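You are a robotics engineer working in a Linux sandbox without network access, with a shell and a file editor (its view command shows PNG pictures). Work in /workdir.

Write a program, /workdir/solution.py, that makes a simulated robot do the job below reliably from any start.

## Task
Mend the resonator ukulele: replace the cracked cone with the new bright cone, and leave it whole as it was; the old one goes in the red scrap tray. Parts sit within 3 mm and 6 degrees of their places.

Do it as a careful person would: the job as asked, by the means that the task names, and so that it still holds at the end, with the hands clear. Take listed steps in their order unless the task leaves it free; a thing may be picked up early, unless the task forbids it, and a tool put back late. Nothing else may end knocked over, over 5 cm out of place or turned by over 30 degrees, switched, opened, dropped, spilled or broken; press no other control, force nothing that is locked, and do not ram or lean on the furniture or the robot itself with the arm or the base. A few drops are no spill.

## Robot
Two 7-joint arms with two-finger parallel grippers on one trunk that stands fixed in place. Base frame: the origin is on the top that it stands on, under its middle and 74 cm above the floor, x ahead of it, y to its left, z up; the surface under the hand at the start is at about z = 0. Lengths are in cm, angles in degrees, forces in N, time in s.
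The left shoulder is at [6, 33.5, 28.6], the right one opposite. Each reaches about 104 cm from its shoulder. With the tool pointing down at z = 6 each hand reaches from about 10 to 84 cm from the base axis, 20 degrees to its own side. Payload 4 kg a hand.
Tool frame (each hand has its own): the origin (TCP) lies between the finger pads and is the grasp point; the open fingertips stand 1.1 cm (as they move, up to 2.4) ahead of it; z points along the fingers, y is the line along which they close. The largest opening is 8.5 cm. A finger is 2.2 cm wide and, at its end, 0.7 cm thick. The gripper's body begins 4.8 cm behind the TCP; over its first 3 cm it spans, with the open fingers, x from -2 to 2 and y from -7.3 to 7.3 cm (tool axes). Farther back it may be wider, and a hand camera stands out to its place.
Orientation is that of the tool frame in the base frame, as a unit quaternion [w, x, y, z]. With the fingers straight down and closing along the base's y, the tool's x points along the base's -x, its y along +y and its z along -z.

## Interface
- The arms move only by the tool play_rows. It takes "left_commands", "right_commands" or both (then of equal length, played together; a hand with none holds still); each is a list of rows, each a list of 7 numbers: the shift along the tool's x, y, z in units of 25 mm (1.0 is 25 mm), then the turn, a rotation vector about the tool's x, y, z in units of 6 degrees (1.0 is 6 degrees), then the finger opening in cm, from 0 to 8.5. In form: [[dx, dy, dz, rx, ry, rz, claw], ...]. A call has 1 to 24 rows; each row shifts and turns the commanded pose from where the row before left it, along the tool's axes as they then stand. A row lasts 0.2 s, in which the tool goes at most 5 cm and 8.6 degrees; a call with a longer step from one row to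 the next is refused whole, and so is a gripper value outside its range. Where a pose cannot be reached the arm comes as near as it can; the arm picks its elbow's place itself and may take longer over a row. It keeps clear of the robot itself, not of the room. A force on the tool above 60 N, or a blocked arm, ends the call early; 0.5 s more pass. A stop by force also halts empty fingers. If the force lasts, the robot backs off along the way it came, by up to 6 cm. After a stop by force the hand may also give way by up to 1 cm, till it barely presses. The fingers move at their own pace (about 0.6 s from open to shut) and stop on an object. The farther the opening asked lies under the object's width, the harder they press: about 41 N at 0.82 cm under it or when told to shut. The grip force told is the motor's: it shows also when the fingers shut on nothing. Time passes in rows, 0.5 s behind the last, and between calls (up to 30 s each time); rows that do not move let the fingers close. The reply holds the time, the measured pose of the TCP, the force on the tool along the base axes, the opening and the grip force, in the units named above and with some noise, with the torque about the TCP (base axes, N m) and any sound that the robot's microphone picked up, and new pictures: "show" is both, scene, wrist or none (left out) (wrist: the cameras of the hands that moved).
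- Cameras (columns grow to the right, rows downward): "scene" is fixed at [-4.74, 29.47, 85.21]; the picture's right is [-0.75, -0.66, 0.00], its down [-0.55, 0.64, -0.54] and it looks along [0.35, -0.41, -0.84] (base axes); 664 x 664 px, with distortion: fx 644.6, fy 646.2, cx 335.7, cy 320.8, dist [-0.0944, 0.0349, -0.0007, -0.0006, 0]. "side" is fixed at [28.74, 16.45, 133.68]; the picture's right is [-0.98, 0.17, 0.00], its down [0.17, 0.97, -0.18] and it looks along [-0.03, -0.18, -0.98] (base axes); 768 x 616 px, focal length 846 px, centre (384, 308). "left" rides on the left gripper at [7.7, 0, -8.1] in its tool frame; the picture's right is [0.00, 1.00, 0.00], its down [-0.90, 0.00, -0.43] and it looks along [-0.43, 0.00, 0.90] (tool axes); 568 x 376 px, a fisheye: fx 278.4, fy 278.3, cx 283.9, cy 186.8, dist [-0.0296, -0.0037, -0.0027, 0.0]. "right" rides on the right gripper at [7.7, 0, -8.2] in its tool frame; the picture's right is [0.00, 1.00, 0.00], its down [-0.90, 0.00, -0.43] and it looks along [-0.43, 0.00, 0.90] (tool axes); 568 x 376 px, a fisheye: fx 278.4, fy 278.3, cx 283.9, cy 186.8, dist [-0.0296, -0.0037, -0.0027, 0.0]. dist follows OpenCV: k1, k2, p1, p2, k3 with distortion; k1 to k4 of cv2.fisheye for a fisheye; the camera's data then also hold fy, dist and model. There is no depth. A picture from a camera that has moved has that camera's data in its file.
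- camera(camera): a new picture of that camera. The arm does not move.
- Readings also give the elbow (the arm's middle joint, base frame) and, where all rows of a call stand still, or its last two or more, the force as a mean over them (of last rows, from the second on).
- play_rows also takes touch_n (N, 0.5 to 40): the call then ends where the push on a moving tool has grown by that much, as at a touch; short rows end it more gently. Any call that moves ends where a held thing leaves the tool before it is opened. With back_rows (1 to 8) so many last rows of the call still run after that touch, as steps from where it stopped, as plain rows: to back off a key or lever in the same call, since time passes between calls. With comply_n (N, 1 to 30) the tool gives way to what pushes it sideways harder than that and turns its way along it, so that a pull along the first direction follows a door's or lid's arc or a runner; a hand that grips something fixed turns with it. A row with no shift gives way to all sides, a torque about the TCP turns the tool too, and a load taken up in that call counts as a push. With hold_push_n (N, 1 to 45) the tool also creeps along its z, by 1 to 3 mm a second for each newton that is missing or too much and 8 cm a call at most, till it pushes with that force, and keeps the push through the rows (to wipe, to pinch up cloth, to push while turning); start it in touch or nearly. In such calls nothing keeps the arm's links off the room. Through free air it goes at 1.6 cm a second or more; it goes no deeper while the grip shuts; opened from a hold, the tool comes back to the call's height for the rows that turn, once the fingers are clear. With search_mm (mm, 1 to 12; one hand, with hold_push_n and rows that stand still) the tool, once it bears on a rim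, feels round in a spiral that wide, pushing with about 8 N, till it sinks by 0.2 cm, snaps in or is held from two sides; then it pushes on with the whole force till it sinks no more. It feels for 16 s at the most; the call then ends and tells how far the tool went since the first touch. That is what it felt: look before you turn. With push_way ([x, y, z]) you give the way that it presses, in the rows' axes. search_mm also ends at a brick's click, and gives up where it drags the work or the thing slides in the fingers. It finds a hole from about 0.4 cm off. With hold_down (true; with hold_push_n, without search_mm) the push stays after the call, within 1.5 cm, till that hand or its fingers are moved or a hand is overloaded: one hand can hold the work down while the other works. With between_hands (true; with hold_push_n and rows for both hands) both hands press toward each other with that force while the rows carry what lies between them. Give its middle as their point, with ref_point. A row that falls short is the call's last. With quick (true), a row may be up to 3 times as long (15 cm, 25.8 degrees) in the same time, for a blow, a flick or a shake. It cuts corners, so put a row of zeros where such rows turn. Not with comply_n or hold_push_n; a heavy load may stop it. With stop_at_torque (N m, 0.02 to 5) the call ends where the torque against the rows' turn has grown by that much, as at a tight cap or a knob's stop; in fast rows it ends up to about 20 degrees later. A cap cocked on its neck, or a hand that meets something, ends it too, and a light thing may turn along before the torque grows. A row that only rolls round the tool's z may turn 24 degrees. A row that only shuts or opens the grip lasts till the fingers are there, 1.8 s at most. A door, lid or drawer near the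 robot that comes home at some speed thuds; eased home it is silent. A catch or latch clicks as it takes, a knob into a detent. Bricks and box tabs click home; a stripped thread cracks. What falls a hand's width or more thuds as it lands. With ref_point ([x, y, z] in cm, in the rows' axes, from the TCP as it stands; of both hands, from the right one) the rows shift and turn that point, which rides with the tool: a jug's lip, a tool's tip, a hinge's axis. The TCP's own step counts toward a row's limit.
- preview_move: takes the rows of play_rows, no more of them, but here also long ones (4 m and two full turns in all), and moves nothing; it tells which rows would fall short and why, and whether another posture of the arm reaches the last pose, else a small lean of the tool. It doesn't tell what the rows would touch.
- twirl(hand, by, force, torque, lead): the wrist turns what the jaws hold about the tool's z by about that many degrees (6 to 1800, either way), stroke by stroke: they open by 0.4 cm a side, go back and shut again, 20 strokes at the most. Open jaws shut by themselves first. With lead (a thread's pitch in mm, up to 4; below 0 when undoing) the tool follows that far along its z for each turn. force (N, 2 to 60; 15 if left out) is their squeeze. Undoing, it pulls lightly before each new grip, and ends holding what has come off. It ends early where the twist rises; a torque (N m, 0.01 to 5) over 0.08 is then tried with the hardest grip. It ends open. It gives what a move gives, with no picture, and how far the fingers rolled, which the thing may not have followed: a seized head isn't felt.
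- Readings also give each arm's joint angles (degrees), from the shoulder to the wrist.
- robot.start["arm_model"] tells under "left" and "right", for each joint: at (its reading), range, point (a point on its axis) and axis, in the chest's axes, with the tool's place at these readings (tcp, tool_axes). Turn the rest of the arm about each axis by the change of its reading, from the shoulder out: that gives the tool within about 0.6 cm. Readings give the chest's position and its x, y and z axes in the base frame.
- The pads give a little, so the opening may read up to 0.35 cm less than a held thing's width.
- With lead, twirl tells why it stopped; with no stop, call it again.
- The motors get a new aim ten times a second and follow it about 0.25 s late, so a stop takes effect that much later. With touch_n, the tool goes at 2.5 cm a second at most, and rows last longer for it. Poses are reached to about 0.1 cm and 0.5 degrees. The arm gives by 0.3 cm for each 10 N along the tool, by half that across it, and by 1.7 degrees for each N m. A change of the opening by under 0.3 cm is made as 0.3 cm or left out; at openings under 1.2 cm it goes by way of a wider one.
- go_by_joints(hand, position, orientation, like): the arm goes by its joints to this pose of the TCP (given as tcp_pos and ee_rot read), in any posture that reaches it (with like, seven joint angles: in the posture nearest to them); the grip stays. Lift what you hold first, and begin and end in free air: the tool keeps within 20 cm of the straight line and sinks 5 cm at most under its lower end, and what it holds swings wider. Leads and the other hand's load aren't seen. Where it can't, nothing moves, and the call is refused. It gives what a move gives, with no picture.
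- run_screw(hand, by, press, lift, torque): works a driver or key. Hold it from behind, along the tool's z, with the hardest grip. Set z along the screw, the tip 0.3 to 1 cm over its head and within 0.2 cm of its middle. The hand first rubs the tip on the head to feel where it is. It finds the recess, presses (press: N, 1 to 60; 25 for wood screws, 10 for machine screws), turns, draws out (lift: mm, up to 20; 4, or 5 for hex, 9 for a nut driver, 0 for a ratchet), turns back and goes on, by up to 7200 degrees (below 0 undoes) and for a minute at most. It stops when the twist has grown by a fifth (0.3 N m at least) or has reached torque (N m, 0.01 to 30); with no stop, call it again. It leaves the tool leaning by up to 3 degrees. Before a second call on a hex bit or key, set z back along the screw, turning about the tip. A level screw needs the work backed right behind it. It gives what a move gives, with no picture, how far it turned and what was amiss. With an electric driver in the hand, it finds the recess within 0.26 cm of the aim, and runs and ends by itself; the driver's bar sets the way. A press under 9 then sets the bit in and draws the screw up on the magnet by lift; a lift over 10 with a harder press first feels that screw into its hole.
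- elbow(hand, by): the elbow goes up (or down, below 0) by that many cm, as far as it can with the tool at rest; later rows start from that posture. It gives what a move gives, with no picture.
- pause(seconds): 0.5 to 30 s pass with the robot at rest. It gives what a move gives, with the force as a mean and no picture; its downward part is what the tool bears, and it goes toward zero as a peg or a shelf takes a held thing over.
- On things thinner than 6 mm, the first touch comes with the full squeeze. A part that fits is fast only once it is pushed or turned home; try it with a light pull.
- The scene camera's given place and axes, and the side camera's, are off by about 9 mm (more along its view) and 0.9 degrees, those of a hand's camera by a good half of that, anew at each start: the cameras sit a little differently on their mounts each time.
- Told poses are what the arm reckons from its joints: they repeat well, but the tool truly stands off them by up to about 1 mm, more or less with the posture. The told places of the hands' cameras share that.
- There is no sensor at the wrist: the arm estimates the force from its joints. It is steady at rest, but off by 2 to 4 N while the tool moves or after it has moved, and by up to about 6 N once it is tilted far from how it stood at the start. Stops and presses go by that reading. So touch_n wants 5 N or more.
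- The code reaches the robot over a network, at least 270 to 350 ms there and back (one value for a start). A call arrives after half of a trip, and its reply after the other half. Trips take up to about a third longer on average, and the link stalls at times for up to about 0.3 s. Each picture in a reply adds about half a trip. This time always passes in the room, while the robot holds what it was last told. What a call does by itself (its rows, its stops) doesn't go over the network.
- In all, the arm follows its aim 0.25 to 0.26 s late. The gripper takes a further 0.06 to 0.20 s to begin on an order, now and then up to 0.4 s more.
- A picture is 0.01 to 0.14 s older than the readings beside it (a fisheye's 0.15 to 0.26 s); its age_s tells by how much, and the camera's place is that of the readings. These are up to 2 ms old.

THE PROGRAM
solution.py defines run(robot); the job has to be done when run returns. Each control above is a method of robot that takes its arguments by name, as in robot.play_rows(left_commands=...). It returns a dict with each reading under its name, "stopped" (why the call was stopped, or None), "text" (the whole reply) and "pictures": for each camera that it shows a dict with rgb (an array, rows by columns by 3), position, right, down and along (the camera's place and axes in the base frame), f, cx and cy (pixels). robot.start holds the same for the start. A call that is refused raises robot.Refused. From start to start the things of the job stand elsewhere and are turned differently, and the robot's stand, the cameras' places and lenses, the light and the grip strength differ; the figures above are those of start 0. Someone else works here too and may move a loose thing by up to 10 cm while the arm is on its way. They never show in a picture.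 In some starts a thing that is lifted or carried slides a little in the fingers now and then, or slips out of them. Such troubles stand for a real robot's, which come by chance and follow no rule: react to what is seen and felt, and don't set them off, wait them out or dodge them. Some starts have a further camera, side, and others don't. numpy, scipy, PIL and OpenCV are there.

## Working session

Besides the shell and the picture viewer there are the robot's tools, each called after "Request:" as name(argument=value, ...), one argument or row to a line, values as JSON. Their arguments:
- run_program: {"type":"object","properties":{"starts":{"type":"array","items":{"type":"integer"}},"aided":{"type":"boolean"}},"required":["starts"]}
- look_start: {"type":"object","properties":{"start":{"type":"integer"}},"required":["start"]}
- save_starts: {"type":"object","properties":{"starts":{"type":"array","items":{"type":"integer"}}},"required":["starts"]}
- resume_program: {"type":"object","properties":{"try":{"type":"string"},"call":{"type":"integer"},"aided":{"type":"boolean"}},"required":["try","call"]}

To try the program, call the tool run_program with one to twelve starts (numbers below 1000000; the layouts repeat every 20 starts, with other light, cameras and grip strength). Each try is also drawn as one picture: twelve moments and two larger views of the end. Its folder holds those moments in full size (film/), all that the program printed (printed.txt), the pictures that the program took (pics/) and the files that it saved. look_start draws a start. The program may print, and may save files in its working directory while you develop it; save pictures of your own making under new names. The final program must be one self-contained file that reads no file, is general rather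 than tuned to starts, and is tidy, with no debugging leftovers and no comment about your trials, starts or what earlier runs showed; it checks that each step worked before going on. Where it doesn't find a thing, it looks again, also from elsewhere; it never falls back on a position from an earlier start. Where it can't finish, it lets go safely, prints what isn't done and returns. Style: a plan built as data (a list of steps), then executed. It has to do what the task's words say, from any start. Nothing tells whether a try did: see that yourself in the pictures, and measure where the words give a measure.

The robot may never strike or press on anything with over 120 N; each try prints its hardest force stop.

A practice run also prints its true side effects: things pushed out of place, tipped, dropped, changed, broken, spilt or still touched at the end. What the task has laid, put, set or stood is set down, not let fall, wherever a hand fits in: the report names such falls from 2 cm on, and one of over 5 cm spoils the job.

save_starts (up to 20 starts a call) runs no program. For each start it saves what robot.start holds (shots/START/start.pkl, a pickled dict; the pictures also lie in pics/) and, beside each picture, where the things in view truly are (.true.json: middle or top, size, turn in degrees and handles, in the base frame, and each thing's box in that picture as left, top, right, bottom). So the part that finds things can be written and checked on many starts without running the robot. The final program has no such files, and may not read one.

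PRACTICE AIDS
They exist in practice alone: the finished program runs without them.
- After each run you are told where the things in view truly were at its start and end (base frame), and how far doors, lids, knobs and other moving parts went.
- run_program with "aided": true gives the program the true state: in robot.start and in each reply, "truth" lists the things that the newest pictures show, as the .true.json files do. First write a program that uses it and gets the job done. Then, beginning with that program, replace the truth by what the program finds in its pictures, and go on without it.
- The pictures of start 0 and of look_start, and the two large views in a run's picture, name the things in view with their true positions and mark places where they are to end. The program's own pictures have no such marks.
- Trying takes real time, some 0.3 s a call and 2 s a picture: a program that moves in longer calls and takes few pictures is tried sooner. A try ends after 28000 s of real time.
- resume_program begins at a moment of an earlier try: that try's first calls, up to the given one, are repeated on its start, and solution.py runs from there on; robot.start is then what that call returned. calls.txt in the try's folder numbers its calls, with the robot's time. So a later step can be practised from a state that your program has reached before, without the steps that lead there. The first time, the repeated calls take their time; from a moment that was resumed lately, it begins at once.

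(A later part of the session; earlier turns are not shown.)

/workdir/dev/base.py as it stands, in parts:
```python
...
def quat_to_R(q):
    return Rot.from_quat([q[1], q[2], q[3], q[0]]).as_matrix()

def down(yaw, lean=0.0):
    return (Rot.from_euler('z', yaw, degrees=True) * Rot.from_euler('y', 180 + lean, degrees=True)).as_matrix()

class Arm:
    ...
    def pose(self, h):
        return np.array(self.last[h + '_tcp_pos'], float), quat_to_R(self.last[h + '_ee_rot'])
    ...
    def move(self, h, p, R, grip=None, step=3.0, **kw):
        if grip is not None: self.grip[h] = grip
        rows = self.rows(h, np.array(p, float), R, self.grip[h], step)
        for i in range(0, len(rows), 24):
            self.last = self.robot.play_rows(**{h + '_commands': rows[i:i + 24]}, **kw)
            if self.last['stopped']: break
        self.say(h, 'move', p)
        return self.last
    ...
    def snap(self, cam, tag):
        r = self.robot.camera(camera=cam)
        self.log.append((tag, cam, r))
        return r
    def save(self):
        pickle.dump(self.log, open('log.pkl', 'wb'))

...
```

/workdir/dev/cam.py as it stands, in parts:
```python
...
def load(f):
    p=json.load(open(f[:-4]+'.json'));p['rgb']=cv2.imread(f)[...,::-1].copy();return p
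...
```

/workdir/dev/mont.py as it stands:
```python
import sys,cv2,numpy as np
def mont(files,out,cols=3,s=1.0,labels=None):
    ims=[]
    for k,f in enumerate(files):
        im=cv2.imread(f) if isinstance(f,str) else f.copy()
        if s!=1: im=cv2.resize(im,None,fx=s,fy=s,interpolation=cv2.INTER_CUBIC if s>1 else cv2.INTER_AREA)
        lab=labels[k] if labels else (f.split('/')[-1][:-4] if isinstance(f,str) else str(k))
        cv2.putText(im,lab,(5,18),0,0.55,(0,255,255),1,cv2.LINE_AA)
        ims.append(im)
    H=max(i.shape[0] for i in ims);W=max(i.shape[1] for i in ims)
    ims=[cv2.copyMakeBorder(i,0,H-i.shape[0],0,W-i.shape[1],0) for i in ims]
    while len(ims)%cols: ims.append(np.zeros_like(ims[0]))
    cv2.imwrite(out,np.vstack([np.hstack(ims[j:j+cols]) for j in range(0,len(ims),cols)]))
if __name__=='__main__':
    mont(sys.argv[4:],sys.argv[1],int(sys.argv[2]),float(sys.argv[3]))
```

```bash
cd /workdir; cat > dev/kin.py <<'E'
from scipy.optimize import least_squares
class Chain:
    def __init__(self, start, hand):
        m = start['arm_model'][hand]
        o, A = np.array(start['chest position'], float), np.array(start['chest axes'], float)
        self.at = np.array(m['at']); self.range = np.array(m['range'])
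        self.point = o + np.array(m['point']) @ A
        self.axis = np.array(m['axis']) @ A
        self.axis /= np.linalg.norm(self.axis, axis=1)[:, None]
        self.tcp = o + np.array(m['tcp']) @ A
        self.R = quat_to_R(start[hand + '_ee_rot'])
    def fk(self, q):
        turns = Rot.from_rotvec(self.axis * np.radians(np.array(q) - self.at)[:, None]).as_matrix()
        R, t, pts = np.eye(3), np.zeros(3), []
        for Ri, pi in zip(turns, self.point):
            pts.append(R @ pi + t)
            t = t + R @ (pi - Ri @ pi); R = R @ Ri
        return R @ self.tcp + t, R @ self.R, np.array(pts)
E
python - <<'E'
exec(open('/workdir/dev/base.py').read());exec(open('/workdir/dev/kin.py').read())
np.set_printoptions(precision=1,suppress=True,linewidth=150)
for i in range(20):
    s=pickle.load(open(f'/workdir/shots/{i}/start.pkl','rb'))
    print(i,s['right_joint angles'],s['right_elbow'],s['left_joint angles'])
s=pickle.load(open(f'/workdir/shots/0/start.pkl','rb'))
c=Chain(s,'right')
for q in ([0,-15,0,50,0,110,150],[15,-15,0,55,0,110,150],[-15,-18,-15,60,0,105,150],[0,-20,-20,70,0,100,150]):
    p,R,P=c.fk(q);print(q,p,R[:,2],P[3],P[5])
c=Chain(s,'left')
for q in ([0,-15,0,50,0,110,150],[0,-20,-20,70,0,100,150]):
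    p,R,P=c.fk(q);print(q,p,R[:,2],P[3],P[5])
E
cat > dev/e3.py <<'E'
def run(robot):
    a = Arm(robot); h='left'
    def quat(R):
        x,y,z,w = Rot.from_matrix(R).as_quat(); return [float(w),float(x),float(y),float(z)]
    ch = Chain(robot.start,'right')
    a.move('left',[40,20,30],down(0,0))
    q=[0,-20,-20,70,0,100,150]
    p,R,P=ch.fk(q)
    a.last=robot.go_by_joints(hand='right',position=[float(x) for x in p],orientation=quat(R),like=q)
    print(a.last['text'])
    a.snap('right','park'); a.snap('scene','s')
    C=np.array([39.8,-4.5,14.]); R0=down(0)
    a.move(h,C,R0)
    def row(d,n=1,tail=0,**kw):
        p0,Rm=a.pose(h)
        a.last=robot.play_rows(left_commands=[[float(x) for x in R0.T@np.array(d)/2.5/n]+[0,0,0,8.5]]*n+[[0,0,0,0,0,0,8.5]]*tail,**kw)
        p1,Rm=a.pose(h)
        print(d,n,tail,'moved',np.round(p1-p0,2),'at',np.round(p1-C,2),np.round(Rot.from_matrix(Rm@R0.T).as_rotvec(degrees=True),2),a.last['left_contact_force'],a.last['t'])
    for i in range(3): row([0,0,0])
    row([0,0,0],1,8)
    for d in ([.05,0,0],[.05,0,0],[-.05,0,0],[-.05,0,0],[0,.03,0],[0,.03,0],[0,-.06,0],[.2,0,0],[-.2,0,0],[0,0,-.5],[0,0,-.5],[0,0,-.5],[0,0,1.5]): row(d)
    for i in range(3):
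        row([0,0,3],2); row([0,0,-3],2)
    for i in range(3):
        row([0,0,3],10,3); row([0,0,-3],10,3)
    for i in range(3):
        row([0,10,0],4); row([0,-10,0],4)
    for i in range(8): row([0,0,-.2],2)
    print(a.last['text'])
    a.move(h,[40,-5,35],down(-60,-60)); a.snap(h,'wall')
    a.save()
E
cat dev/base.py dev/kin.py dev/e3.py > solution.py
```

```text
0 [-14.8, 17.6, -46.2, 98.1, 13.4, 70.1, 145.3] [17.71, -36.8, 68.79] [2.1, 21.6, -34.8, 91.2, 13.0, 71.3, 140.9]
1 [28.2, 30.7, 60.2, 81.7, -26.5, 82.6, -148.3] [25.79, -23.4, 64.5] [24.8, 11.7, -17.3, 82.5, 3.4, 86.4, 138.0]
2 [-52.1, 13.5, -79.1, 92.8, 13.3, 84.7, 152.1] [10.81, -40.9, 69.58] [35.0, 26.7, -4.0, 60.2, 1.8, 93.1, 141.5]
3 [-19.3, 12.1, -47.4, 87.4, 8.9, 84.4, 151.7] [13.71, -36.5, 69.8] [23.2, 12.2, -19.8, 82.8, 4.1, 85.7, 137.1]
4 [-126.9, -46.2, -76.4, 92.2, -45.1, 98.2, -132.0] [23.7, -7.69, 57.31] [-4.0, 17.9, -41.1, 80.2, 11.7, 86.0, 143.5]
5 [-17.7, 15.5, -49.9, 89.6, 12.0, 80.3, 146.8] [16.09, -37.0, 69.3] [6.1, 22.4, -33.6, 84.7, 12.5, 76.7, 139.4]
6 [-110.0, -45.0, -66.9, 100.7, -41.2, 98.2, -136.3] [15.51, -4.31, 57.9] [-3.9, 21.1, -44.3, 83.6, 14.7, 81.2, 139.3]
7 [-17.6, 13.8, -47.2, 90.7, 10.2, 80.0, 149.4] [14.89, -36.59, 69.59] [11.7, 24.8, -29.3, 85.0, 12.4, 73.4, 137.8]
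8 [-24.7, 10.6, -49.7, 91.4, 8.1, 81.8, 154.3] [12.3, -36.71, 70.0] [16.8, 9.9, -24.3, 85.3, 4.1, 85.6, 139.0]
9 [31.3, 25.3, 62.5, 76.5, -22.3, 91.0, -151.7] [22.3, -24.08, 66.4] [26.9, 12.4, -15.3, 86.1, 3.2, 81.9, 137.6]
10 [45.1, 26.6, 84.8, 102.2, -27.3, 76.8, -134.1] [20.49, -19.99, 65.89] [25.3, 24.2, -15.5, 65.1, 6.3, 91.5, 140.7]
11 [-16.1, 13.5, -44.6, 92.8, 9.6, 77.6, 150.3] [14.78, -36.3, 69.61] [-10.4, 20.9, -49.6, 87.8, 16.0, 78.7, 139.4]
12 [-20.2, 12.1, -45.2, 98.2, 8.9, 73.4, 153.1] [13.61, -36.62, 69.82] [-6.8, 16.5, -38.8, 91.9, 10.6, 75.4, 146.6]
13 [-108.9, -41.3, -65.4, 97.5, -37.5, 100.1, -137.3] [14.3, -5.99, 59.8] [18.0, 36.9, -24.1, 60.1, 14.3, 85.5, 141.2]
14 [36.2, 29.2, 62.8, 84.6, -25.8, 82.0, -152.8] [23.51, -21.29, 64.99] [9.5, 24.7, -32.1, 84.5, 13.2, 74.6, 137.2]
15 [-15.9, 17.9, -48.0, 96.9, 13.9, 71.4, 144.8] [17.81, -37.12, 68.8] [25.0, 11.9, -17.0, 85.5, 3.5, 83.0, 137.8]
16 [-25.1, 8.1, -44.6, 99.1, 5.9, 75.2, 159.2] [10.71, -36.0, 70.29] [4.6, 22.1, -34.2, 87.1, 12.7, 74.7, 139.8]
17 [-22.1, 11.3, -46.7, 96.8, 8.5, 75.5, 153.9] [13.01, -36.61, 69.92] [-0.8, 20.3, -35.3, 94.5, 12.4, 69.2, 142.7]
18 [-25.5, 10.2, -50.1, 90.4, 7.9, 83.1, 154.8] [11.9, -36.71, 70.11] [-2.2, 16.0, -33.8, 89.7, 9.1, 77.0, 147.4]
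19 [-17.9, 9.8, -39.4, 100.1, 6.5, 72.3, 157.0] [12.3, -35.7, 70.09] [-12.8, 20.3, -49.8, 92.4, 16.0, 74.8, 140.5]
[0, -15, 0, 50, 0, 110, 150] [ 30.9 -32.9  69.6] [ 0.6  0.  -0.8] [ -4.9 -33.5  69.2] [ 13.1 -32.9  95. ]
[15, -15, 0, 55, 0, 110, 150] [ 29.9 -26.4  66.5] [ 0.5  0.1 -0.9] [ -4.4 -36.3  69.2] [ 15.  -30.5  93.3]
[-15, -18, -15, 60, 0, 105, 150] [ 31.  -30.2  65.5] [ 0.5 -0.1 -0.8] [ -6.9 -30.1  68.5] [ 14.4 -27.9  91.6]
[0, -20, -20, 70, 0, 100, 150] [ 28.8 -21.   60.7] [ 0.5  0.1 -0.9] [ -8.6 -33.6  68. ] [ 13.6 -22.9  87.6]
[0, -15, 0, 50, 0, 110, 150] [30.9 32.9 69.6] [ 0.6 -0.  -0.8] [-4.9 33.5 69.2] [13.1 32.9 95. ]
[0, -20, -20, 70, 0, 100, 150] [28.8 21.  60.6] [ 0.5 -0.1 -0.9] [-8.6 33.6 68. ] [13.6 22.9 87.6]
```

Request:
run_program(
  starts=[0],
  aided=true,
)

```text
start 0: the program ran to its end; ended at 83 s after 50 calls; force stops 0; side effects: none; picture: runs/004_start0/film.png
truly, at the start (base frame, cm): bright cone middle [27.3, 16.5, 1.6], turned -90.0 degrees; bridge biscuit middle [39.8, -4.5, 7.2], turned -90.0 degrees; cover plate middle [39.8, -4.5, 7.4], turned -90.0 degrees; cracked cone middle [39.8, -4.5, 5.0], turned -90.0 degrees; red scrap tray top [31.3, -28.0, 0.4], turned 90.0 degrees; resonator ukulele middle [39.8, 14.5, 3.5], turned -90.0 degrees; ukulele leaflet middle [62.6, 2.9, 13.3], turned -91.0 degrees; red scrap tray middle [31.3, -28.0, 1.0], turned -90.0 degrees
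truly, at the end (base frame, cm): bright cone middle [27.3, 16.5, 1.6], turned -90.0 degrees; bridge biscuit middle [39.8, -4.5, 7.2], turned -90.0 degrees; cover plate middle [39.8, -4.5, 7.4], turned -90.0 degrees; cracked cone middle [39.8, -4.5, 5.0], turned -90.0 degrees; red scrap tray top [31.3, -28.0, 0.4], turned 90.0 degrees; resonator ukulele middle [39.8, 14.5, 3.5], turned -90.0 degrees; ukulele leaflet middle [62.6, 2.9, 13.3], turned -91.0 degrees; red scrap tray middle [31.3, -28.0, 1.0], turned -90.0 degrees
 at [-0.1   0.02  0.12] [ 0.11 -0.11 -0.11] [0.5, 0.9, 1.4] 56.6
[0, 10, 0] 4 0 moved [-0.07  9.98  0.02] at [-0.17 10.    0.14] [-0.11 -0.11 -0.11] [-0.9, -0.6, -0.4] 58.3
[0, -10, 0] 4 0 moved [  0.06 -10.    -0.07] at [-0.11  0.    0.07] [ 0.23 -0.11  0.  ] [0.9, -1.5, -0.8] 59.9
[0, 10, 0] 4 0 moved [-0.06 10.02 -0.04] at [-0.17 10.02  0.03] [ 0.   -0.11 -0.11] [1.5, 0.1, -3.0] 61.5
[0, -10, 0] 4 0 moved [  0.06 -10.04   0.13] at [-0.11 -0.02  0.16] [ 0.11 -0.11 -0.11] [-0.1, 1.1, -1.0] 63.9
[0, 10, 0] 4 0 moved [-0.03 10.   -0.11] at [-0.14  9.98  0.05] [ 0.11 -0.11 -0.11] [0.4, -0.4, -0.2] 66.3
[0, -10, 0] 4 0 moved [ 0.13 -9.97  0.06] at [-0.01  0.01  0.11] [ 0.11 -0.11 -0.11] [1.7, 0.7, -1.6] 68.7
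[0, 0, -0.2] 2 0 moved [-0.08  0.06 -0.22] at [-0.09  0.07 -0.11] [ 0.11 -0.11 -0.11] [1.9, 0.0, -0.7] 69.9
[0, 0, -0.2] 2 0 moved [ 0.02 -0.01 -0.13] at [-0.07  0.06 -0.24] [ 0.11 -0.11 -0.11] [1.2, -0.3, -0.5] 71.2
[0, 0, -0.2] 2 0 moved [ 0.03 -0.02 -0.24] at [-0.04  0.04 -0.48] [ 0.11 -0.11 -0.11] [1.3, -0.2, 0.9] 72.4
[0, 0, -0.2] 2 0 moved [-0.04  0.   -0.21] at [-0.08  0.04 -0.69] [ 0.11 -0.11 -0.11] [0.5, -0.4, 1.2] 73.6
[0, 0, -0.2] 2 0 moved [ 0.01  0.02 -0.13] at [-0.07  0.06 -0.82] [ 0.11 -0.11 -0.11] [0.6, -0.5, 1.0] 74.9
[0, 0, -0.2] 2 0 moved [ 0.03 -0.04 -0.23] at [-0.04  0.02 -1.05] [ 0.11 -0.11 -0.11] [-0.2, -0.8, 0.5] 76.2
[0, 0, -0.2] 2 0 moved [-0.07  0.08 -0.27] at [-0.11  0.1  -1.32] [ 0.11 -0.11 -0.11] [0.0, -1.0, 0.5] 77.4
[0, 0, -0.2] 2 0 moved [ 0.01 -0.03 -0.21] at [-0.1   0.07 -1.53] [ 0.11 -0.11 -0.11] [0.5, -0.3, 0.8] 78.6
t: 78.6
left_tcp_pos: [39.7, -4.43, 12.47]
left_ee_rot: [0.001, 0.001, 1.0, 0.001]
left_contact_force: [0.5, -0.3, 0.8]
left_torque: [-0.06, 0.11, -0.03]
left_grip_width: 8.52
left_finger_force: 0.2
left_joint angles: [29.3, 41.1, -31.2, 89.2, 24.2, 56.7, 112.3]
left_elbow: [30.19, 20.08, 60.5]
right_tcp_pos: [28.74, -20.97, 60.68]
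right_ee_rot: [0.25, 0.079, 0.964, 0.052]
right_contact_force: [-2.9, -0.8, -1.9]
right_torque: [0.1, -0.35, 0.06]
right_grip_width: 8.52
right_finger_force: 0.1
right_joint angles: [2.6, -19.7, -19.2, 69.9, 1.2, 100.1, 148.7]
right_elbow: [-8.3, -34.19, 68.1]
left joints allow a turn about the tool's z of: [90.0, -350.0]
chest position: [0.0, -0.0, 28.58]
chest axes: [[1.0, 0.0, 0.0], [0.0, 1.0, 0.0], [0.0, 0.0, 1.0]]
move [40 -5 35] -> 81.9 [40.09, -4.9, 35.07] [0.434, 0.432, 0.749, -0.251] F [-0.1, -1.0, -1.1] w 8.52 0.1 None [-34.7, 12.8, -78.9, 126.7, 48.7, -9.6, 150.5] []
```

```bash
cd /workdir; d=$(ls -d runs/* | tail -1); cut -c1-200 $d/printed.txt | grep -v -E '^(chest|left_|right_(torque|grip|finger))'; python dev/mont.py tmp/a.png 3 1 $(ls $d/pics/*.png | tail -3)
```

```text
move [40 20 30] -> 1.3 [40.02, 20.05, 29.97] [0.002, 0.0, 1.0, 0.0] F [1.1, 1.2, -2.2] w 8.52 0.0 None [-8.6, 11.3, -35.3, 97.7, 6.9, 73.1, 151.9] []
t: 4.0
right_tcp_pos: [28.71, -21.01, 60.65]
right_ee_rot: [0.249, 0.079, 0.964, 0.052]
right_contact_force: [-2.5, -0.1, -1.8]
right_joint angles: [2.6, -19.7, -19.2, 70.0, 1.1, 100.2, 148.7]
right_elbow: [-8.29, -34.21, 68.11]
move [39.8 -4.5 14. ] -> 8.6 [39.76, -4.44, 14.2] [0.001, 0.001, 1.0, 0.001] F [-0.1, 0.5, 0.5] w 8.52 0.1 None [29.0, 39.8, -31.8, 87.9, 23.3, 59.0, 113.1] []
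[0, 0, 0] 1 0 moved [-0.02 -0.01 -0.01] at [-0.06  0.05  0.19] [ 0.11 -0.11 -0.11] [0.0, 0.6, 0.3] 9.7
[0, 0, 0] 1 0 moved [0. 0. 0.] at [-0.06  0.05  0.19] [ 0.11 -0.11 -0.11] [-0.3, 0.5, 0.3] 10.7
[0, 0, 0] 1 0 moved [0.01 0.   0.  ] at [-0.05  0.05  0.19] [ 0.11 -0.11 -0.11] [-0.1, 0.6, 0.3] 11.7
[0, 0, 0] 1 8 moved [-0.01  0.    0.  ] at [-0.06  0.05  0.19] [ 0.11 -0.11 -0.11] [-0.1, 0.6, 0.7] 14.3
[0.05, 0, 0] 1 0 moved [0.01 0.   0.  ] at [-0.05  0.05  0.19] [ 0.11 -0.11 -0.11] [-0.2, 0.5, 0.4] 15.4
[0.05, 0, 0] 1 0 moved [ 0.   -0.02 -0.13] at [-0.05  0.03  0.06] [ 0.11 -0.11 -0.11] [-0.6, -0.8, 0.4] 17.1
[-0.05, 0, 0] 1 0 moved [0.02 0.01 0.01] at [-0.03  0.04  0.07] [ 0.11 -0.11 -0.11] [-0.7, -0.7, 0.2] 18.2
[-0.05, 0, 0] 1 0 moved [-0.09 -0.06  0.02] at [-0.12 -0.02  0.09] [ 0.11 -0.11 -0.11] [-0.5, -1.0, 0.2] 19.2
[0, 0.03, 0] 1 0 moved [0.01 0.01 0.  ] at [-0.11 -0.01  0.09] [ 0.11 -0.11 -0.11] [-0.7, -1.0, 0.2] 20.3
[0, 0.03, 0] 1 0 moved [0. 0. 0.] at [-0.11 -0.01  0.09] [ 0.11 -0.11 -0.11] [-0.6, -0.8, 0.0] 21.3
[0, -0.06, 0] 1 0 moved [0. 0. 0.] at [-0.11 -0.01  0.09] [ 0.11 -0.11 -0.11] [-0.8, -1.1, 0.1] 22.3
[0.2, 0, 0] 1 0 moved [ 0.15  0.01 -0.02] at [0.04 0.   0.07] [ 0.11 -0.11 -0.11] [-0.3, -0.1, -1.3] 23.4
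[-0.2, 0, 0] 1 0 moved [-0.16 -0.01  0.01] at [-0.12 -0.01  0.08] [ 0.11 -0.11 -0.11] [0.2, -0.7, -0.9] 24.4
[0, 0, -0.5] 1 0 moved [ 0.03  0.01 -0.44] at [-0.09  0.   -0.36] [ 0.11 -0.11 -0.11] [0.0, -0.3, -1.6] 25.5
[0, 0, -0.5] 1 0 moved [ 0.01 -0.03 -0.56] at [-0.08 -0.03 -0.92] [ 0.11 -0.11 -0.11] [1.6, 0.0, -0.1] 26.5
[0, 0, -0.5] 1 0 moved [-0.06  0.07 -0.51] at [-0.14  0.04 -1.43] [ 0.11 -0.11 -0.11] [1.7, -0.1, 1.9] 27.6
[0, 0, 1.5] 1 0 moved [ 0.02 -0.04  1.59] at [-0.12  0.    0.16] [ 0.11 -0.11  0.  ] [1.5, -1.8, -1.9] 28.6
[0, 0, 3] 2 0 moved [0.02 0.01 3.  ] at [-0.1   0.01  3.16] [ 0.   -0.23  0.  ] [0.1, -0.1, -0.7] 29.9
[0, 0, -3] 2 0 moved [-0.07 -0.07 -3.08] at [-0.17 -0.06  0.08] [ 0.11 -0.11 -0.11] [-2.3, 0.9, -0.9] 31.1
[0, 0, 3] 2 0 moved [0.1  0.08 3.06] at [-0.07  0.02  3.14] [ 0.   -0.23  0.  ] [1.2, -0.4, -1.6] 32.3
[0, 0, -3] 2 0 moved [-0.1  -0.03 -3.05] at [-0.17 -0.01  0.09] [ 0.11 -0.11 -0.11] [1.4, -0.2, -0.3] 33.6
[0, 0, 3] 2 0 moved [ 0.06 -0.03  3.03] at [-0.11 -0.04  3.12] [ 0.   -0.11  0.  ] [1.5, -0.6, -1.1] 34.8
[0, 0, -3] 2 0 moved [-0.01  0.06 -3.09] at [-0.12  0.02  0.03] [ 0.11 -0.11 -0.11] [0.0, -0.9, -0.1] 36.0
[0, 0, 3] 10 3 moved [ 0.   -0.02  3.08] at [-0.12  0.    3.11] [ 0.11 -0.11 -0.11] [-1.4, 0.1, -2.8] 39.5
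[0, 0, -3] 10 3 moved [-0.02  0.02 -3.02] at [-0.14  0.02  0.09] [ 0.11 -0.11 -0.11] [1.4, 0.1, -1.8] 42.9
[0, 0, 3] 10 3 moved [0.02 0.02 3.02] at [-0.12  0.04  3.11] [ 0.11 -0.11 -0.11] [-0.5, -0.9, -0.9] 46.3
[0, 0, -3] 10 3 moved [ 0.02 -0.02 -3.  ] at [-0.1   0.02  0.11] [ 0.11 -0.11 -0.11] [-0.5, -1.0, -0.6] 49.8
[0, 0, 3] 10 3 moved [-0.03 -0.03  2.98] at [-0.13 -0.01  3.09] [ 0.11 -0.11 -0.11] [0.8, -1.1, -1.6] 53.2
[0, 0, -3] 10 3 moved [ 0.03  0.03 -2.97] at [-0.1   0.02  0.12] [ 0.11 -0.11 -0.11] [0.5, 0.9, 1.4] 56.6
[0, 10, 0] 4 0 moved [-0.07  9.98  0.02] at [-0.17 10.    0.14] [-0.11 -0.11 -0.11] [-0.9, -0.6, -0.4] 58.3
[0, -10, 0] 4 0 moved [  0.06 -10.    -0.07] at [-0.11  0.    0.07] [ 0.23 -0.11  0.  ] [0.9, -1.5, -0.8] 59.9
[0, 10, 0] 4 0 moved [-0.06 10.02 -0.04] at [-0.17 10.02  0.03] [ 0.   -0.11 -0.11] [1.5, 0.1, -3.0] 61.5
[0, -10, 0] 4 0 moved [  0.06 -10.04   0.13] at [-0.11 -0.02  0.16] [ 0.11 -0.11 -0.11] [-0.1, 1.1, -1.0] 63.9
[0, 10, 0] 4 0 moved [-0.03 10.   -0.11] at [-0.14  9.98  0.05] [ 0.11 -0.11 -0.11] [0.4, -0.4, -0.2] 66.3
[0, -10, 0] 4 0 moved [ 0.13 -9.97  0.06] at [-0.01  0.01  0.11] [ 0.11 -0.11 -0.11] [1.7, 0.7, -1.6] 68.7
[0, 0, -0.2] 2 0 moved [-0.08  0.06 -0.22] at [-0.09  0.07 -0.11] [ 0.11 -0.11 -0.11] [1.9, 0.0, -0.7] 69.9
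[0, 0, -0.2] 2 0 moved [ 0.02 -0.01 -0.13] at [-0.07  0.06 -0.24] [ 0.11 -0.11 -0.11] [1.2, -0.3, -0.5] 71.2
[0, 0, -0.2] 2 0 moved [ 0.03 -0.02 -0.24] at [-0.04  0.04 -0.48] [ 0.11 -0.11 -0.11] [1.3, -0.2, 0.9] 72.4
[0, 0, -0.2] 2 0 moved [-0.04  0.   -0.21] at [-0.08  0.04 -0.69] [ 0.11 -0.11 -0.11] [0.5, -0.4, 1.2] 73.6
[0, 0, -0.2] 2 0 moved [ 0.01  0.02 -0.13] at [-0.07  0.06 -0.82] [ 0.11 -0.11 -0.11] [0.6, -0.5, 1.0] 74.9
[0, 0, -0.2] 2 0 moved [ 0.03 -0.04 -0.23] at [-0.04  0.02 -1.05] [ 0.11 -0.11 -0.11] [-0.2, -0.8, 0.5] 76.2
[0, 0, -0.2] 2 0 moved [-0.07  0.08 -0.27] at [-0.11  0.1  -1.32] [ 0.11 -0.11 -0.11] [0.0, -1.0, 0.5] 77.4
[0, 0, -0.2] 2 0 moved [ 0.01 -0.03 -0.21] at [-0.1   0.07 -1.53] [ 0.11 -0.11 -0.11] [0.5, -0.3, 0.8] 78.6
t: 78.6
right_tcp_pos: [28.74, -20.97, 60.68]
right_ee_rot: [0.25, 0.079, 0.964, 0.052]
right_contact_force: [-2.9, -0.8, -1.9]
right_joint angles: [2.6, -19.7, -19.2, 69.9, 1.2, 100.1, 148.7]
right_elbow: [-8.3, -34.19, 68.1]
left joints allow a turn about the tool's z of: [90.0, -350.0]
move [40 -5 35] -> 81.9 [40.09, -4.9, 35.07] [0.434, 0.432, 0.749, -0.251] F [-0.1, -1.0, -1.1] w 8.52 0.1 None [-34.7, 12.8, -78.9, 126.7, 48.7, -9.6, 150.5] []
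```

View /workdir/tmp/a.png

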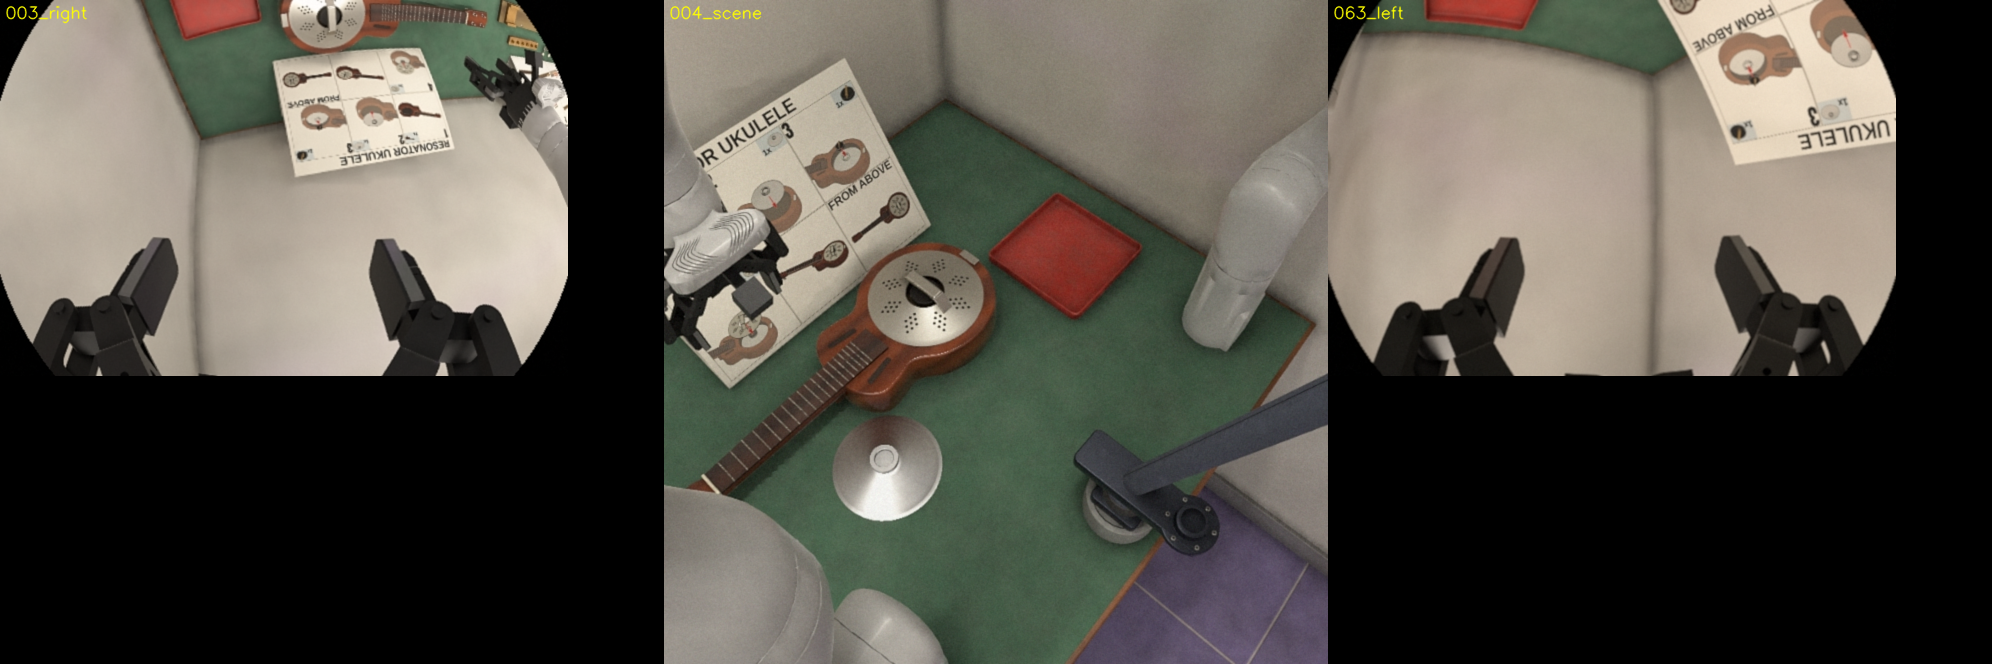

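```bash
cd /workdir; cat > dev/p1_head.py <<'E'
"""Replace the cracked cone of a resonator ukulele with the bright one.

The cover plate and the bridge biscuit are lifted off and set aside, the cracked cone goes into
the red tray, and the bright cone, the biscuit and the plate are stacked back into the well.
Lengths are in cm and angles in degrees, in the robot's base frame unless said otherwise.
"""
from collections import namedtuple

import cv2
import numpy as np
from scipy import ndimage
from scipy.optimize import least_squares
from scipy.spatial.transform import Rotation

UP = np.array([0.0, 0.0, 1.0])
HANDS = ("left", "right")


class Trouble(Exception):
    """A step did not work out; the message tells why."""


class Dropped(Trouble):
    """The held part has left the fingers."""


# ------------------------------------------------------------------------------------ poses

def turn(axis, degrees):
    return Rotation.from_euler(axis, degrees, degrees=True).as_matrix()


def unit(v):
    return v / (np.linalg.norm(v, axis=-1, keepdims=True) + 1e-12)


def wrap(degrees, period=360.0):
    return (degrees + period / 2) % period - period / 2


def tilt_onto(axis):
    """The smallest rotation that takes the vertical to this axis."""
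    about = np.cross(UP, axis)
    return Rotation.from_rotvec(unit(about) * np.arctan2(np.linalg.norm(about), axis[2])).as_matrix()


class Pose:
    """A position and a rotation matrix."""

    def __init__(self, p, R=np.eye(3)):
        self.p, self.R = np.array(p, float), np.array(R, float)

    def __mul__(self, other):
        return Pose(self(other.p), self.R @ other.R)

    def __call__(self, points):
        return np.asarray(points) @ self.R.T + self.p

    def inverse(self):
        return Pose(-self.p @ self.R, self.R.T)

    def shifted(self, by):
        return Pose(self.p + by, self.R)

    def at_height(self, z):
        return Pose([*self.p[:2], z], self.R)

    def nudged(self, x):
        """Shifted by x[:3] and turned by the rotation vector x[3:6], both along its own axes."""
        return self * Pose(x[:3], Rotation.from_rotvec(x[3:6]).as_matrix())

    def gap(self, other):
        """Distance and angle to another pose."""
        angle = Rotation.from_matrix(self.R.T @ other.R).magnitude()
        return np.linalg.norm(self.p - other.p), np.degrees(angle)

    @property
    def tilt(self):
        return np.degrees(np.arccos(np.clip(self.R[2, 2], -1, 1)))

    @property
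    def yaw(self):
        level = tilt_onto(self.R[:, 2]).T @ self.R
        return np.degrees(np.arctan2(level[1, 0], level[0, 0]))


def level(x, y, z, yaw=0.0):
    return Pose([x, y, z], turn("z", yaw))


def hand_down(p, yaw=0.0, lean=0.0):
    """The tool pointing down; at yaw 0 the jaws close along y and the camera stands toward -x."""
    return Pose(p, turn("z", yaw) @ turn("y", 180 + lean))


def hand_yaw(tool):
    return Pose(tool.p, tool.R @ turn("y", 180)).yaw

E
cat > dev/p2_arm.py <<'E'

# ------------------------------------------------------------------------------------- arms

# Corners of the open gripper and its camera, in the tool frame.
HAND_OUTLINE = np.array([[0, 0, 2.4], [0, 7.3, -5], [0, -7.3, -5], [0, 5, 1], [0, -5, 1], [10, 0, -8]], float)
# Upper arm leaning back and hand high: the whole top is then free for the other arm.
REST_JOINTS = np.array([0.0, -18.0, -15.0, 68.0, 0.0, 115.0, 150.0])


class Chain:
    """Kinematics of one arm, from the model that the robot tells."""

    def __init__(self, start, hand):
        model = start["arm_model"][hand]
        chest = Pose(start["chest position"], np.array(start["chest axes"]).T)
        self.at, self.range = np.array(model["at"]), np.array(model["range"])
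        self.points, self.axes = chest(model["point"]), unit(np.array(model["axis"]) @ chest.R.T)
        self.tool = chest * Pose(model["tcp"], Rotation.from_quat(np.roll(start[hand + "_ee_rot"], -1)).as_matrix())
        self.shoulder = self.points[1]

    def forward(self, joints):
        """For rows of joint angles: tool positions, tool rotations, joint points and joint axes."""
        joints = np.atleast_2d(joints)
        R, t = np.tile(np.eye(3), (len(joints), 1, 1)), np.zeros((len(joints), 3))
        points, axes = [], []
        for point, axis, angle in zip(self.points, self.axes, np.radians(joints - self.at).T):
            points.append(R @ point + t)
            axes.append(R @ axis)
            R = R @ Rotation.from_rotvec(np.outer(angle, axis)).as_matrix()
            t = points[-1] - R @ point
        return R @ self.tool.p + t, R @ self.tool.R, np.stack(points, 1), np.stack(axes, 1)

    def pose(self, joints):
        p, R, _, _ = self.forward(joints)
        return Pose(p[0], R[0])

    def bearing(self, p):
        return np.degrees(np.arctan2(p[1] - self.shoulder[1], p[0] - self.shoulder[0]))

    def solve(self, tool, spare=6.0):
        """The elbow-up posture that reaches the pose with some degrees to spare, or None."""
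        joints = np.array([self.bearing(tool.p - 25 * tool.R[:, 2]) * self.axes[0, 2], 30, 0, 90, 0, 60, 0])
        joints[6] = self.axes[0, 2] * (hand_yaw(tool) - hand_yaw(self.pose(joints)))
        for _ in range(40):
            p, R, points, axes = (a[0] for a in self.forward(joints))
            miss = np.r_[tool.p - p, 20 * Rotation.from_matrix(tool.R @ R.T).as_rotvec()]
            if np.linalg.norm(miss) < 0.02:
                joints = wrap(joints)
                free = (joints > self.range[:, 0] + spare) & (joints < self.range[:, 1] - spare)
                return joints if free.all() and joints[3] > 20 else None
            J = np.vstack([np.cross(axes, p - points).T, 20 * axes.T]) * [1, 1, 0.2, 1, 1, 1, 1]
            step = np.degrees(J.T @ np.linalg.solve(J @ J.T + 4 * np.eye(6), miss)) * [1, 1, 0.2, 1, 1, 1, 1]
            joints = joints + step * min(1.0, 20 / np.abs(step).max())
        return None

    def outline(self, joints):
        """Elbow, wrist and the hand's corners for rows of joint angles."""
        p, R, points, _ = self.forward(joints)
        return np.concatenate([points[:, [3, 5]], p[:, None] + HAND_OUTLINE @ R.transpose(0, 2, 1)], 1)

    def route(self, start, goal):
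        """Postures from start to goal that stay inboard, high and off the trunk.

        Nothing is known of the walls, so the arm goes no farther out, ahead or down than its own
        shoulder line or than the two ends of the way show to be free.
        """
        side = np.sign(self.shoulder[1])
        ends = self.outline([start, goal])
        out = np.maximum((ends[..., 1] * side).max(0), abs(self.shoulder[1]) + 1.0) + 0.3
        out[2:] = max(out[2:].max(), abs(self.shoulder[1]) + 5.0)
        ahead, low = ends[..., 0].max() + 2.0, min(ends[..., 2].min() - 0.5, 30.0)

        def cost(way):
            steps = np.vstack([np.linspace(a, b, 20) for a, b in zip(way, way[1:])])
            pts = self.outline(steps)
            near_post = np.minimum(14.0 - pts[..., 0], 24.0 - pts[..., 1] * side)
            excess = (pts[..., 1] * side - out, pts[..., 0] - ahead, low - pts[..., 2],
                      near_post - max(near_post[0].max(), near_post[-1].max(), 0.0))
            return sum(max(e.max(), 0.0) for e in excess), np.abs(np.diff(way, axis=0)).max(1).sum()

        random = np.random.default_rng(0)
        best = np.array([start, (2 * start + goal) / 3, (start + 2 * goal) / 3, goal])
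        excess, length = cost(best)
        if excess == 0:
            return [start, goal]
        for attempt in range(1500):
            way = best.copy()
            way[1:3] += random.normal(0, random.choice([3, 10, 30]), (2, 7)) * (random.random((2, 7)) < 0.4)
            way[1:3] = np.clip(way[1:3], self.range[:, 0] + 5, self.range[:, 1] - 5)
            e, l = cost(way)
            if 200 * e + l < 200 * excess + length:
                best, excess, length = way, e, l
            if excess == 0 and attempt > 200:
                break
        if excess > 0.5:
            raise Trouble("no safe way for the arm")
        return list(best)


class Arm:
    """One arm: straight moves by rows, long moves by joints, the jaws and the camera."""

    def __init__(self, rig, hand):
        self.rig, self.robot, self.hand = rig, rig.robot, hand
        self.chain = Chain(rig.robot.start, hand)
        self.aim = self.tool            # the pose that the robot was last told
        self.opening = min(self.read("grip_width"), 8.5)
        self.mount = np.zeros(6)        # how the camera truly sits against its told place
        self.holding = None

    def read(self, name):
        return self.rig.reply[f"{self.hand}_{name}"]

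    @property
    def tool(self):
        return Pose(self.read("tcp_pos"), Rotation.from_quat(np.roll(self.read("ee_rot"), -1)).as_matrix())

    @property
    def joints(self):
        return np.array(self.read("joint angles"), float)

    def play(self, rows, **options):
        rows = [[float(v) for v in row] for row in rows]
        self.rig.reply = self.robot.play_rows(**{self.hand + "_commands": rows}, **options)
        return self.rig.reply["stopped"]

    def move(self, goal, step=3.0, touch=None, spin=None):
        """Go straight to the goal, turning by spin about the vertical; True if a touch ended it."""
        start = self.aim
        if spin is None:
            spin = wrap(hand_yaw(goal) - hand_yaw(start))
        rest = Rotation.from_matrix((turn("z", spin) @ start.R).T @ goal.R).as_rotvec()
        swing = abs(spin) + np.degrees(np.linalg.norm(rest))
        count = int(np.ceil(max(np.linalg.norm(goal.p - start.p) / step, swing / 7.0, 1.0)))
        way = [Pose(start.p + s * (goal.p - start.p),
                    turn("z", s * spin) @ start.R @ Rotation.from_rotvec(s * rest).as_matrix())
               for s in np.linspace(0, 1, count + 1)]
        steps = [a.inverse() * b for a, b in zip(way, way[1:])]
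        rows = [[*s.p / 2.5, *Rotation.from_matrix(s.R).as_rotvec(degrees=True) / 6, self.opening] for s in steps]
        for first in range(0, count, 24):
            stopped = self.play(rows[first:first + 24], **({"touch_n": touch} if touch else {}))
            self.aim = way[min(first + 24, count)]
            distance, angle = self.tool.gap(self.aim)
            if stopped or distance > 0.8 or angle > 3:
                self.aim = self.tool
                self.check_hold()
                if stopped and touch and "force" in stopped:
                    return True
                raise Trouble(f"the {self.hand} hand did not get there: {stopped or 'it fell short'}")
        # The told pose is known only through the readings, which scatter a little round it.
        seen = self.aim.inverse() * self.tool
        self.aim = self.aim.nudged(0.5 * np.r_[seen.p, Rotation.from_matrix(seen.R).as_rotvec()])
        self.check_hold()
        return False

    def glide(self, goal, step=3.0):
        """A straight move that turns the way round which the wrist allows."""
        joints = self.chain.solve(goal)
        spin = wrap(hand_yaw(goal) - hand_yaw(self.aim))
        if joints is not None:
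            roll = (joints[6] - self.joints[6]) * self.chain.axes[0, 2]
            wanted = roll + self.chain.bearing(goal.p) - self.chain.bearing(self.aim.p)
            spin += 360 * np.round((wanted - spin) / 360)
        self.move(goal, step, spin=spin)

    def rise(self, z):
        if self.aim.p[2] < z - 0.1:
            self.move(self.aim.at_height(z), step=1.5)

    def swing(self, joints):
        """Go to a posture by the joints, in short hops so that the arm keeps to the planned way."""
        way = self.chain.route(self.joints, joints)
        for a, b in zip(way, way[1:]):
            hops = int(np.ceil(np.abs((b - a) * [1, 1, 1, 1, 1, 1, 0.5]).max() / 45))
            for like in np.linspace(a, b, hops + 1)[1:]:
                goal = self.chain.pose(like)
                self.rig.reply = self.robot.go_by_joints(
                    hand=self.hand, position=goal.p.tolist(), like=like.tolist(),
                    orientation=np.roll(Rotation.from_matrix(goal.R).as_quat(), 1).tolist())
                self.aim = self.tool
                if self.rig.reply["stopped"]:
                    raise Trouble(f"the {self.hand} arm was stopped: {self.rig.reply['stopped']}")

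    def jaws(self, opening):
        if abs(opening - self.opening) > 0.05:
            self.opening = opening
            self.play([[0, 0, 0, 0, 0, 0, opening]])
        return self.read("grip_width")

    def check_hold(self):
        if self.holding and abs(self.read("grip_width") - self.holding.width) > 0.3:
            part, self.holding = self.holding, None
            raise Dropped(f"the {part.name} left the fingers")

    def look(self):
        return View(self.robot.camera(camera=self.hand)["pictures"][self.hand], self.mount)

E
cat > tmp/tr.py <<'E'
exec(open('/workdir/dev/p1_head.py').read());exec(open('/workdir/dev/p2_arm.py').read())
import pickle,time
np.set_printoptions(precision=1,suppress=True,linewidth=150)
for i in range(20):
    s=pickle.load(open(f'/workdir/shots/{i}/start.pkl','rb'))
    for h in HANDS:
        c=Chain(s,h);t=time.time()
        w=c.route(np.array(s[h+'_joint angles']),REST_JOINTS)
        pts=c.outline(np.vstack([np.linspace(a,b,50) for a,b in zip(w,w[1:])]))
        print(i,h,len(w),round(time.time()-t,2),'elbow',abs(pts[:,0,1]).max().round(1),'hand',abs(pts[:,1:,1]).max().round(1),abs(pts[0,1:,1]).max().round(1),'x',pts[...,0].max().round(1),'z',pts[...,2].min().round(1)) if h=='right' or len(w)>2 else 0
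print(c.pose(REST_JOINTS).p,c.pose(REST_JOINTS).R[:,2])
for h,p,y in [('left',[21.3,-33,13],-40),('left',[21.3,-33,4.9],-40),('left',[31.3,-33,13],-40),('left',[31.3,-33,20],-40),('left',[55,38,5],40),('left',[29.8,-4.5,8],0),('left',[17.3,16.5,4.5],0),('right',[17.3,16.5,4.5],0),('right',[29.8,-9.5,8],0),('right',[39.8,-4.5,28],0),('right',[30,26,14],0)]:
    t=time.time();q=Chain(s,h).solve(hand_down(p,y));print(h,p,q,round(time.time()-t,3))
E
python tmp/tr.py
```

```text
0 right 2 0.0 elbow 36.8 hand 32.8 26.8 x 41.8 z 24.9
1 left 4 0.06 elbow 34.3 hand 32.9 15.9 x 37.5 z 34.5
1 right 4 0.05 elbow 34.2 hand 46.6 46.6 x 52.6 z 26.9
2 left 4 0.05 elbow 34.4 hand 32.8 9.9 x 46.0 z 34.6
2 right 4 0.05 elbow 40.9 hand 35.6 32.9 x 38.4 z 33.6
3 left 4 0.05 elbow 34.1 hand 32.9 15.6 x 38.3 z 34.1
3 right 4 0.05 elbow 36.5 hand 36.2 28.3 x 41.5 z 33.5
4 left 4 0.05 elbow 34.6 hand 32.8 22.6 x 43.7 z 33.5
4 right 4 0.22 elbow 33.6 hand 37.9 37.9 x 46.5 z 28.0
5 right 4 0.05 elbow 37.0 hand 32.8 26.7 x 41.8 z 30.8
6 left 4 0.06 elbow 34.7 hand 32.8 21.2 x 43.9 z 30.0Traceback (most recent call last):
  File "/workdir/tmp/tr.py", line 8, in <module>
    w=c.route(np.array(s[h+'_joint angles']),REST_JOINTS)
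  File "<string>", line 96, in route
Trouble: no safe way for the arm
```

```bash
cd /workdir; python - <<'E'
s=open('dev/p2_arm.py').read()
old=s[s.index("        random = np.random.default_rng(0)"):s.index("        if excess > 0.5:")]
new='''        if cost([start, goal])[0] == 0:
            return [start, goal]
        # With the upper arm upright the first and third joints can unwind against each other.
        upright = [np.array([q[0], 0, wrap(q[0] - 20), 75, 0, 105, q[6]]) for q in (start, goal)]
        best = min(np.linspace(start, goal, 4), np.array([start, *upright, goal]), key=cost)
        excess, length = cost(best)
        random = np.random.default_rng(0)
        for attempt in range(2000):
            way = best.copy()
            way[1:3] += random.normal(0, random.choice([3, 10, 30]), (2, 7)) * (random.random((2, 7)) < 0.4)
            way[1:3] = np.clip(way[1:3], self.range[:, 0] + 5, self.range[:, 1] - 5)
            e, l = cost(way)
            if 200 * e + l < 200 * excess + length:
                best, excess, length = way, e, l
            if excess == 0 and attempt > 200:
                break
'''
open('dev/p2_arm.py','w').write(s.replace(old,new))
E
python tmp/tr.py | grep -v 'left 4'
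```

```text
0 right 2 0.0 elbow 36.8 hand 32.8 26.8 x 41.8 z 24.9
1 right 4 0.06 elbow 34.7 hand 46.6 46.6 x 53.0 z 26.9
2 right 2 0.0 elbow 40.9 hand 32.9 32.9 x 38.2 z 33.6
3 right 2 0.0 elbow 36.5 hand 32.8 28.3 x 40.9 z 33.5
4 right 4 0.06 elbow 33.6 hand 38.1 37.9 x 46.8 z 28.0
5 right 2 0.0 elbow 37.0 hand 32.8 26.7 x 41.8 z 30.8Traceback (most recent call last):
  File "/workdir/tmp/tr.py", line 8, in <module>
    w=c.route(np.array(s[h+'_joint angles']),REST_JOINTS)
  File "<string>", line 98, in route
Trouble: no safe way for the arm
```

```bash
cd /workdir; sed -i 's/ahead, low = ends\[..., 0\].max() + 2.0, /ahead, low = max(ends[..., 0].max() + 2.0, self.shoulder[0] + 42.0), /' dev/p2_arm.py; python tmp/tr.py | grep -v 'left 4' | grep -v 'right 2 '
```

```text
1 right 4 0.06 elbow 34.7 hand 46.6 46.6 x 53.0 z 26.9
4 right 4 0.06 elbow 33.6 hand 37.9 37.9 x 47.5 z 28.0
6 right 4 0.06 elbow 34.1 hand 36.1 32.9 x 47.3 z 28.6
9 right 4 0.06 elbow 34.3 hand 45.8 45.8 x 51.7 z 33.4
10 right 4 0.06 elbow 34.6 hand 48.8 48.8 x 48.0 z 25.1
13 right 4 0.06 elbow 34.0 hand 36.1 33.9 x 47.5 z 31.6
14 right 4 0.06 elbow 34.2 hand 42.3 42.3 x 53.2 z 27.0
[ 23.9 -25.8  58.5] [ 0.3 -0.  -1. ]
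left [21.3, -33, 13] [ 76.8  60.8   0.1  38.6  -0.1  80.6 143.2] 0.002
left [21.3, -33, 4.9] [ 76.9  64.9   0.1  44.7  -0.1  70.3 143.2] 0.001
left [31.3, -33, 13] [ 68.9  68.8   0.1  20.8  -0.1  90.3 151.1] 0.002
left [31.3, -33, 20] None 0.008
left [55, 38, 5] [ -6.   42.6   0.   96.   -0.   41.4 146. ] 0.001
left [29.8, -4.5, 8] [ 57.4  35.1  -0.  104.8  -0.   40.1 122.6] 0.001
left [17.3, 16.5, 4.5] None 0.001
right [17.3, 16.5, 4.5] [ 77.   44.5   0.   92.9   0.   42.6 102.9] 0.001
right [29.8, -9.5, 8] [ 44.4  25.7  -0.  125.4   0.1  28.8 135.4] 0.001
right [39.8, -4.5, 28] [ 40.   19.6  -0.   87.5   0.   72.8 140. ] 0.001
right [30, 26, 14] [ 67.8  52.9   0.1  53.8  -0.   73.3 112.2] 0.001
```

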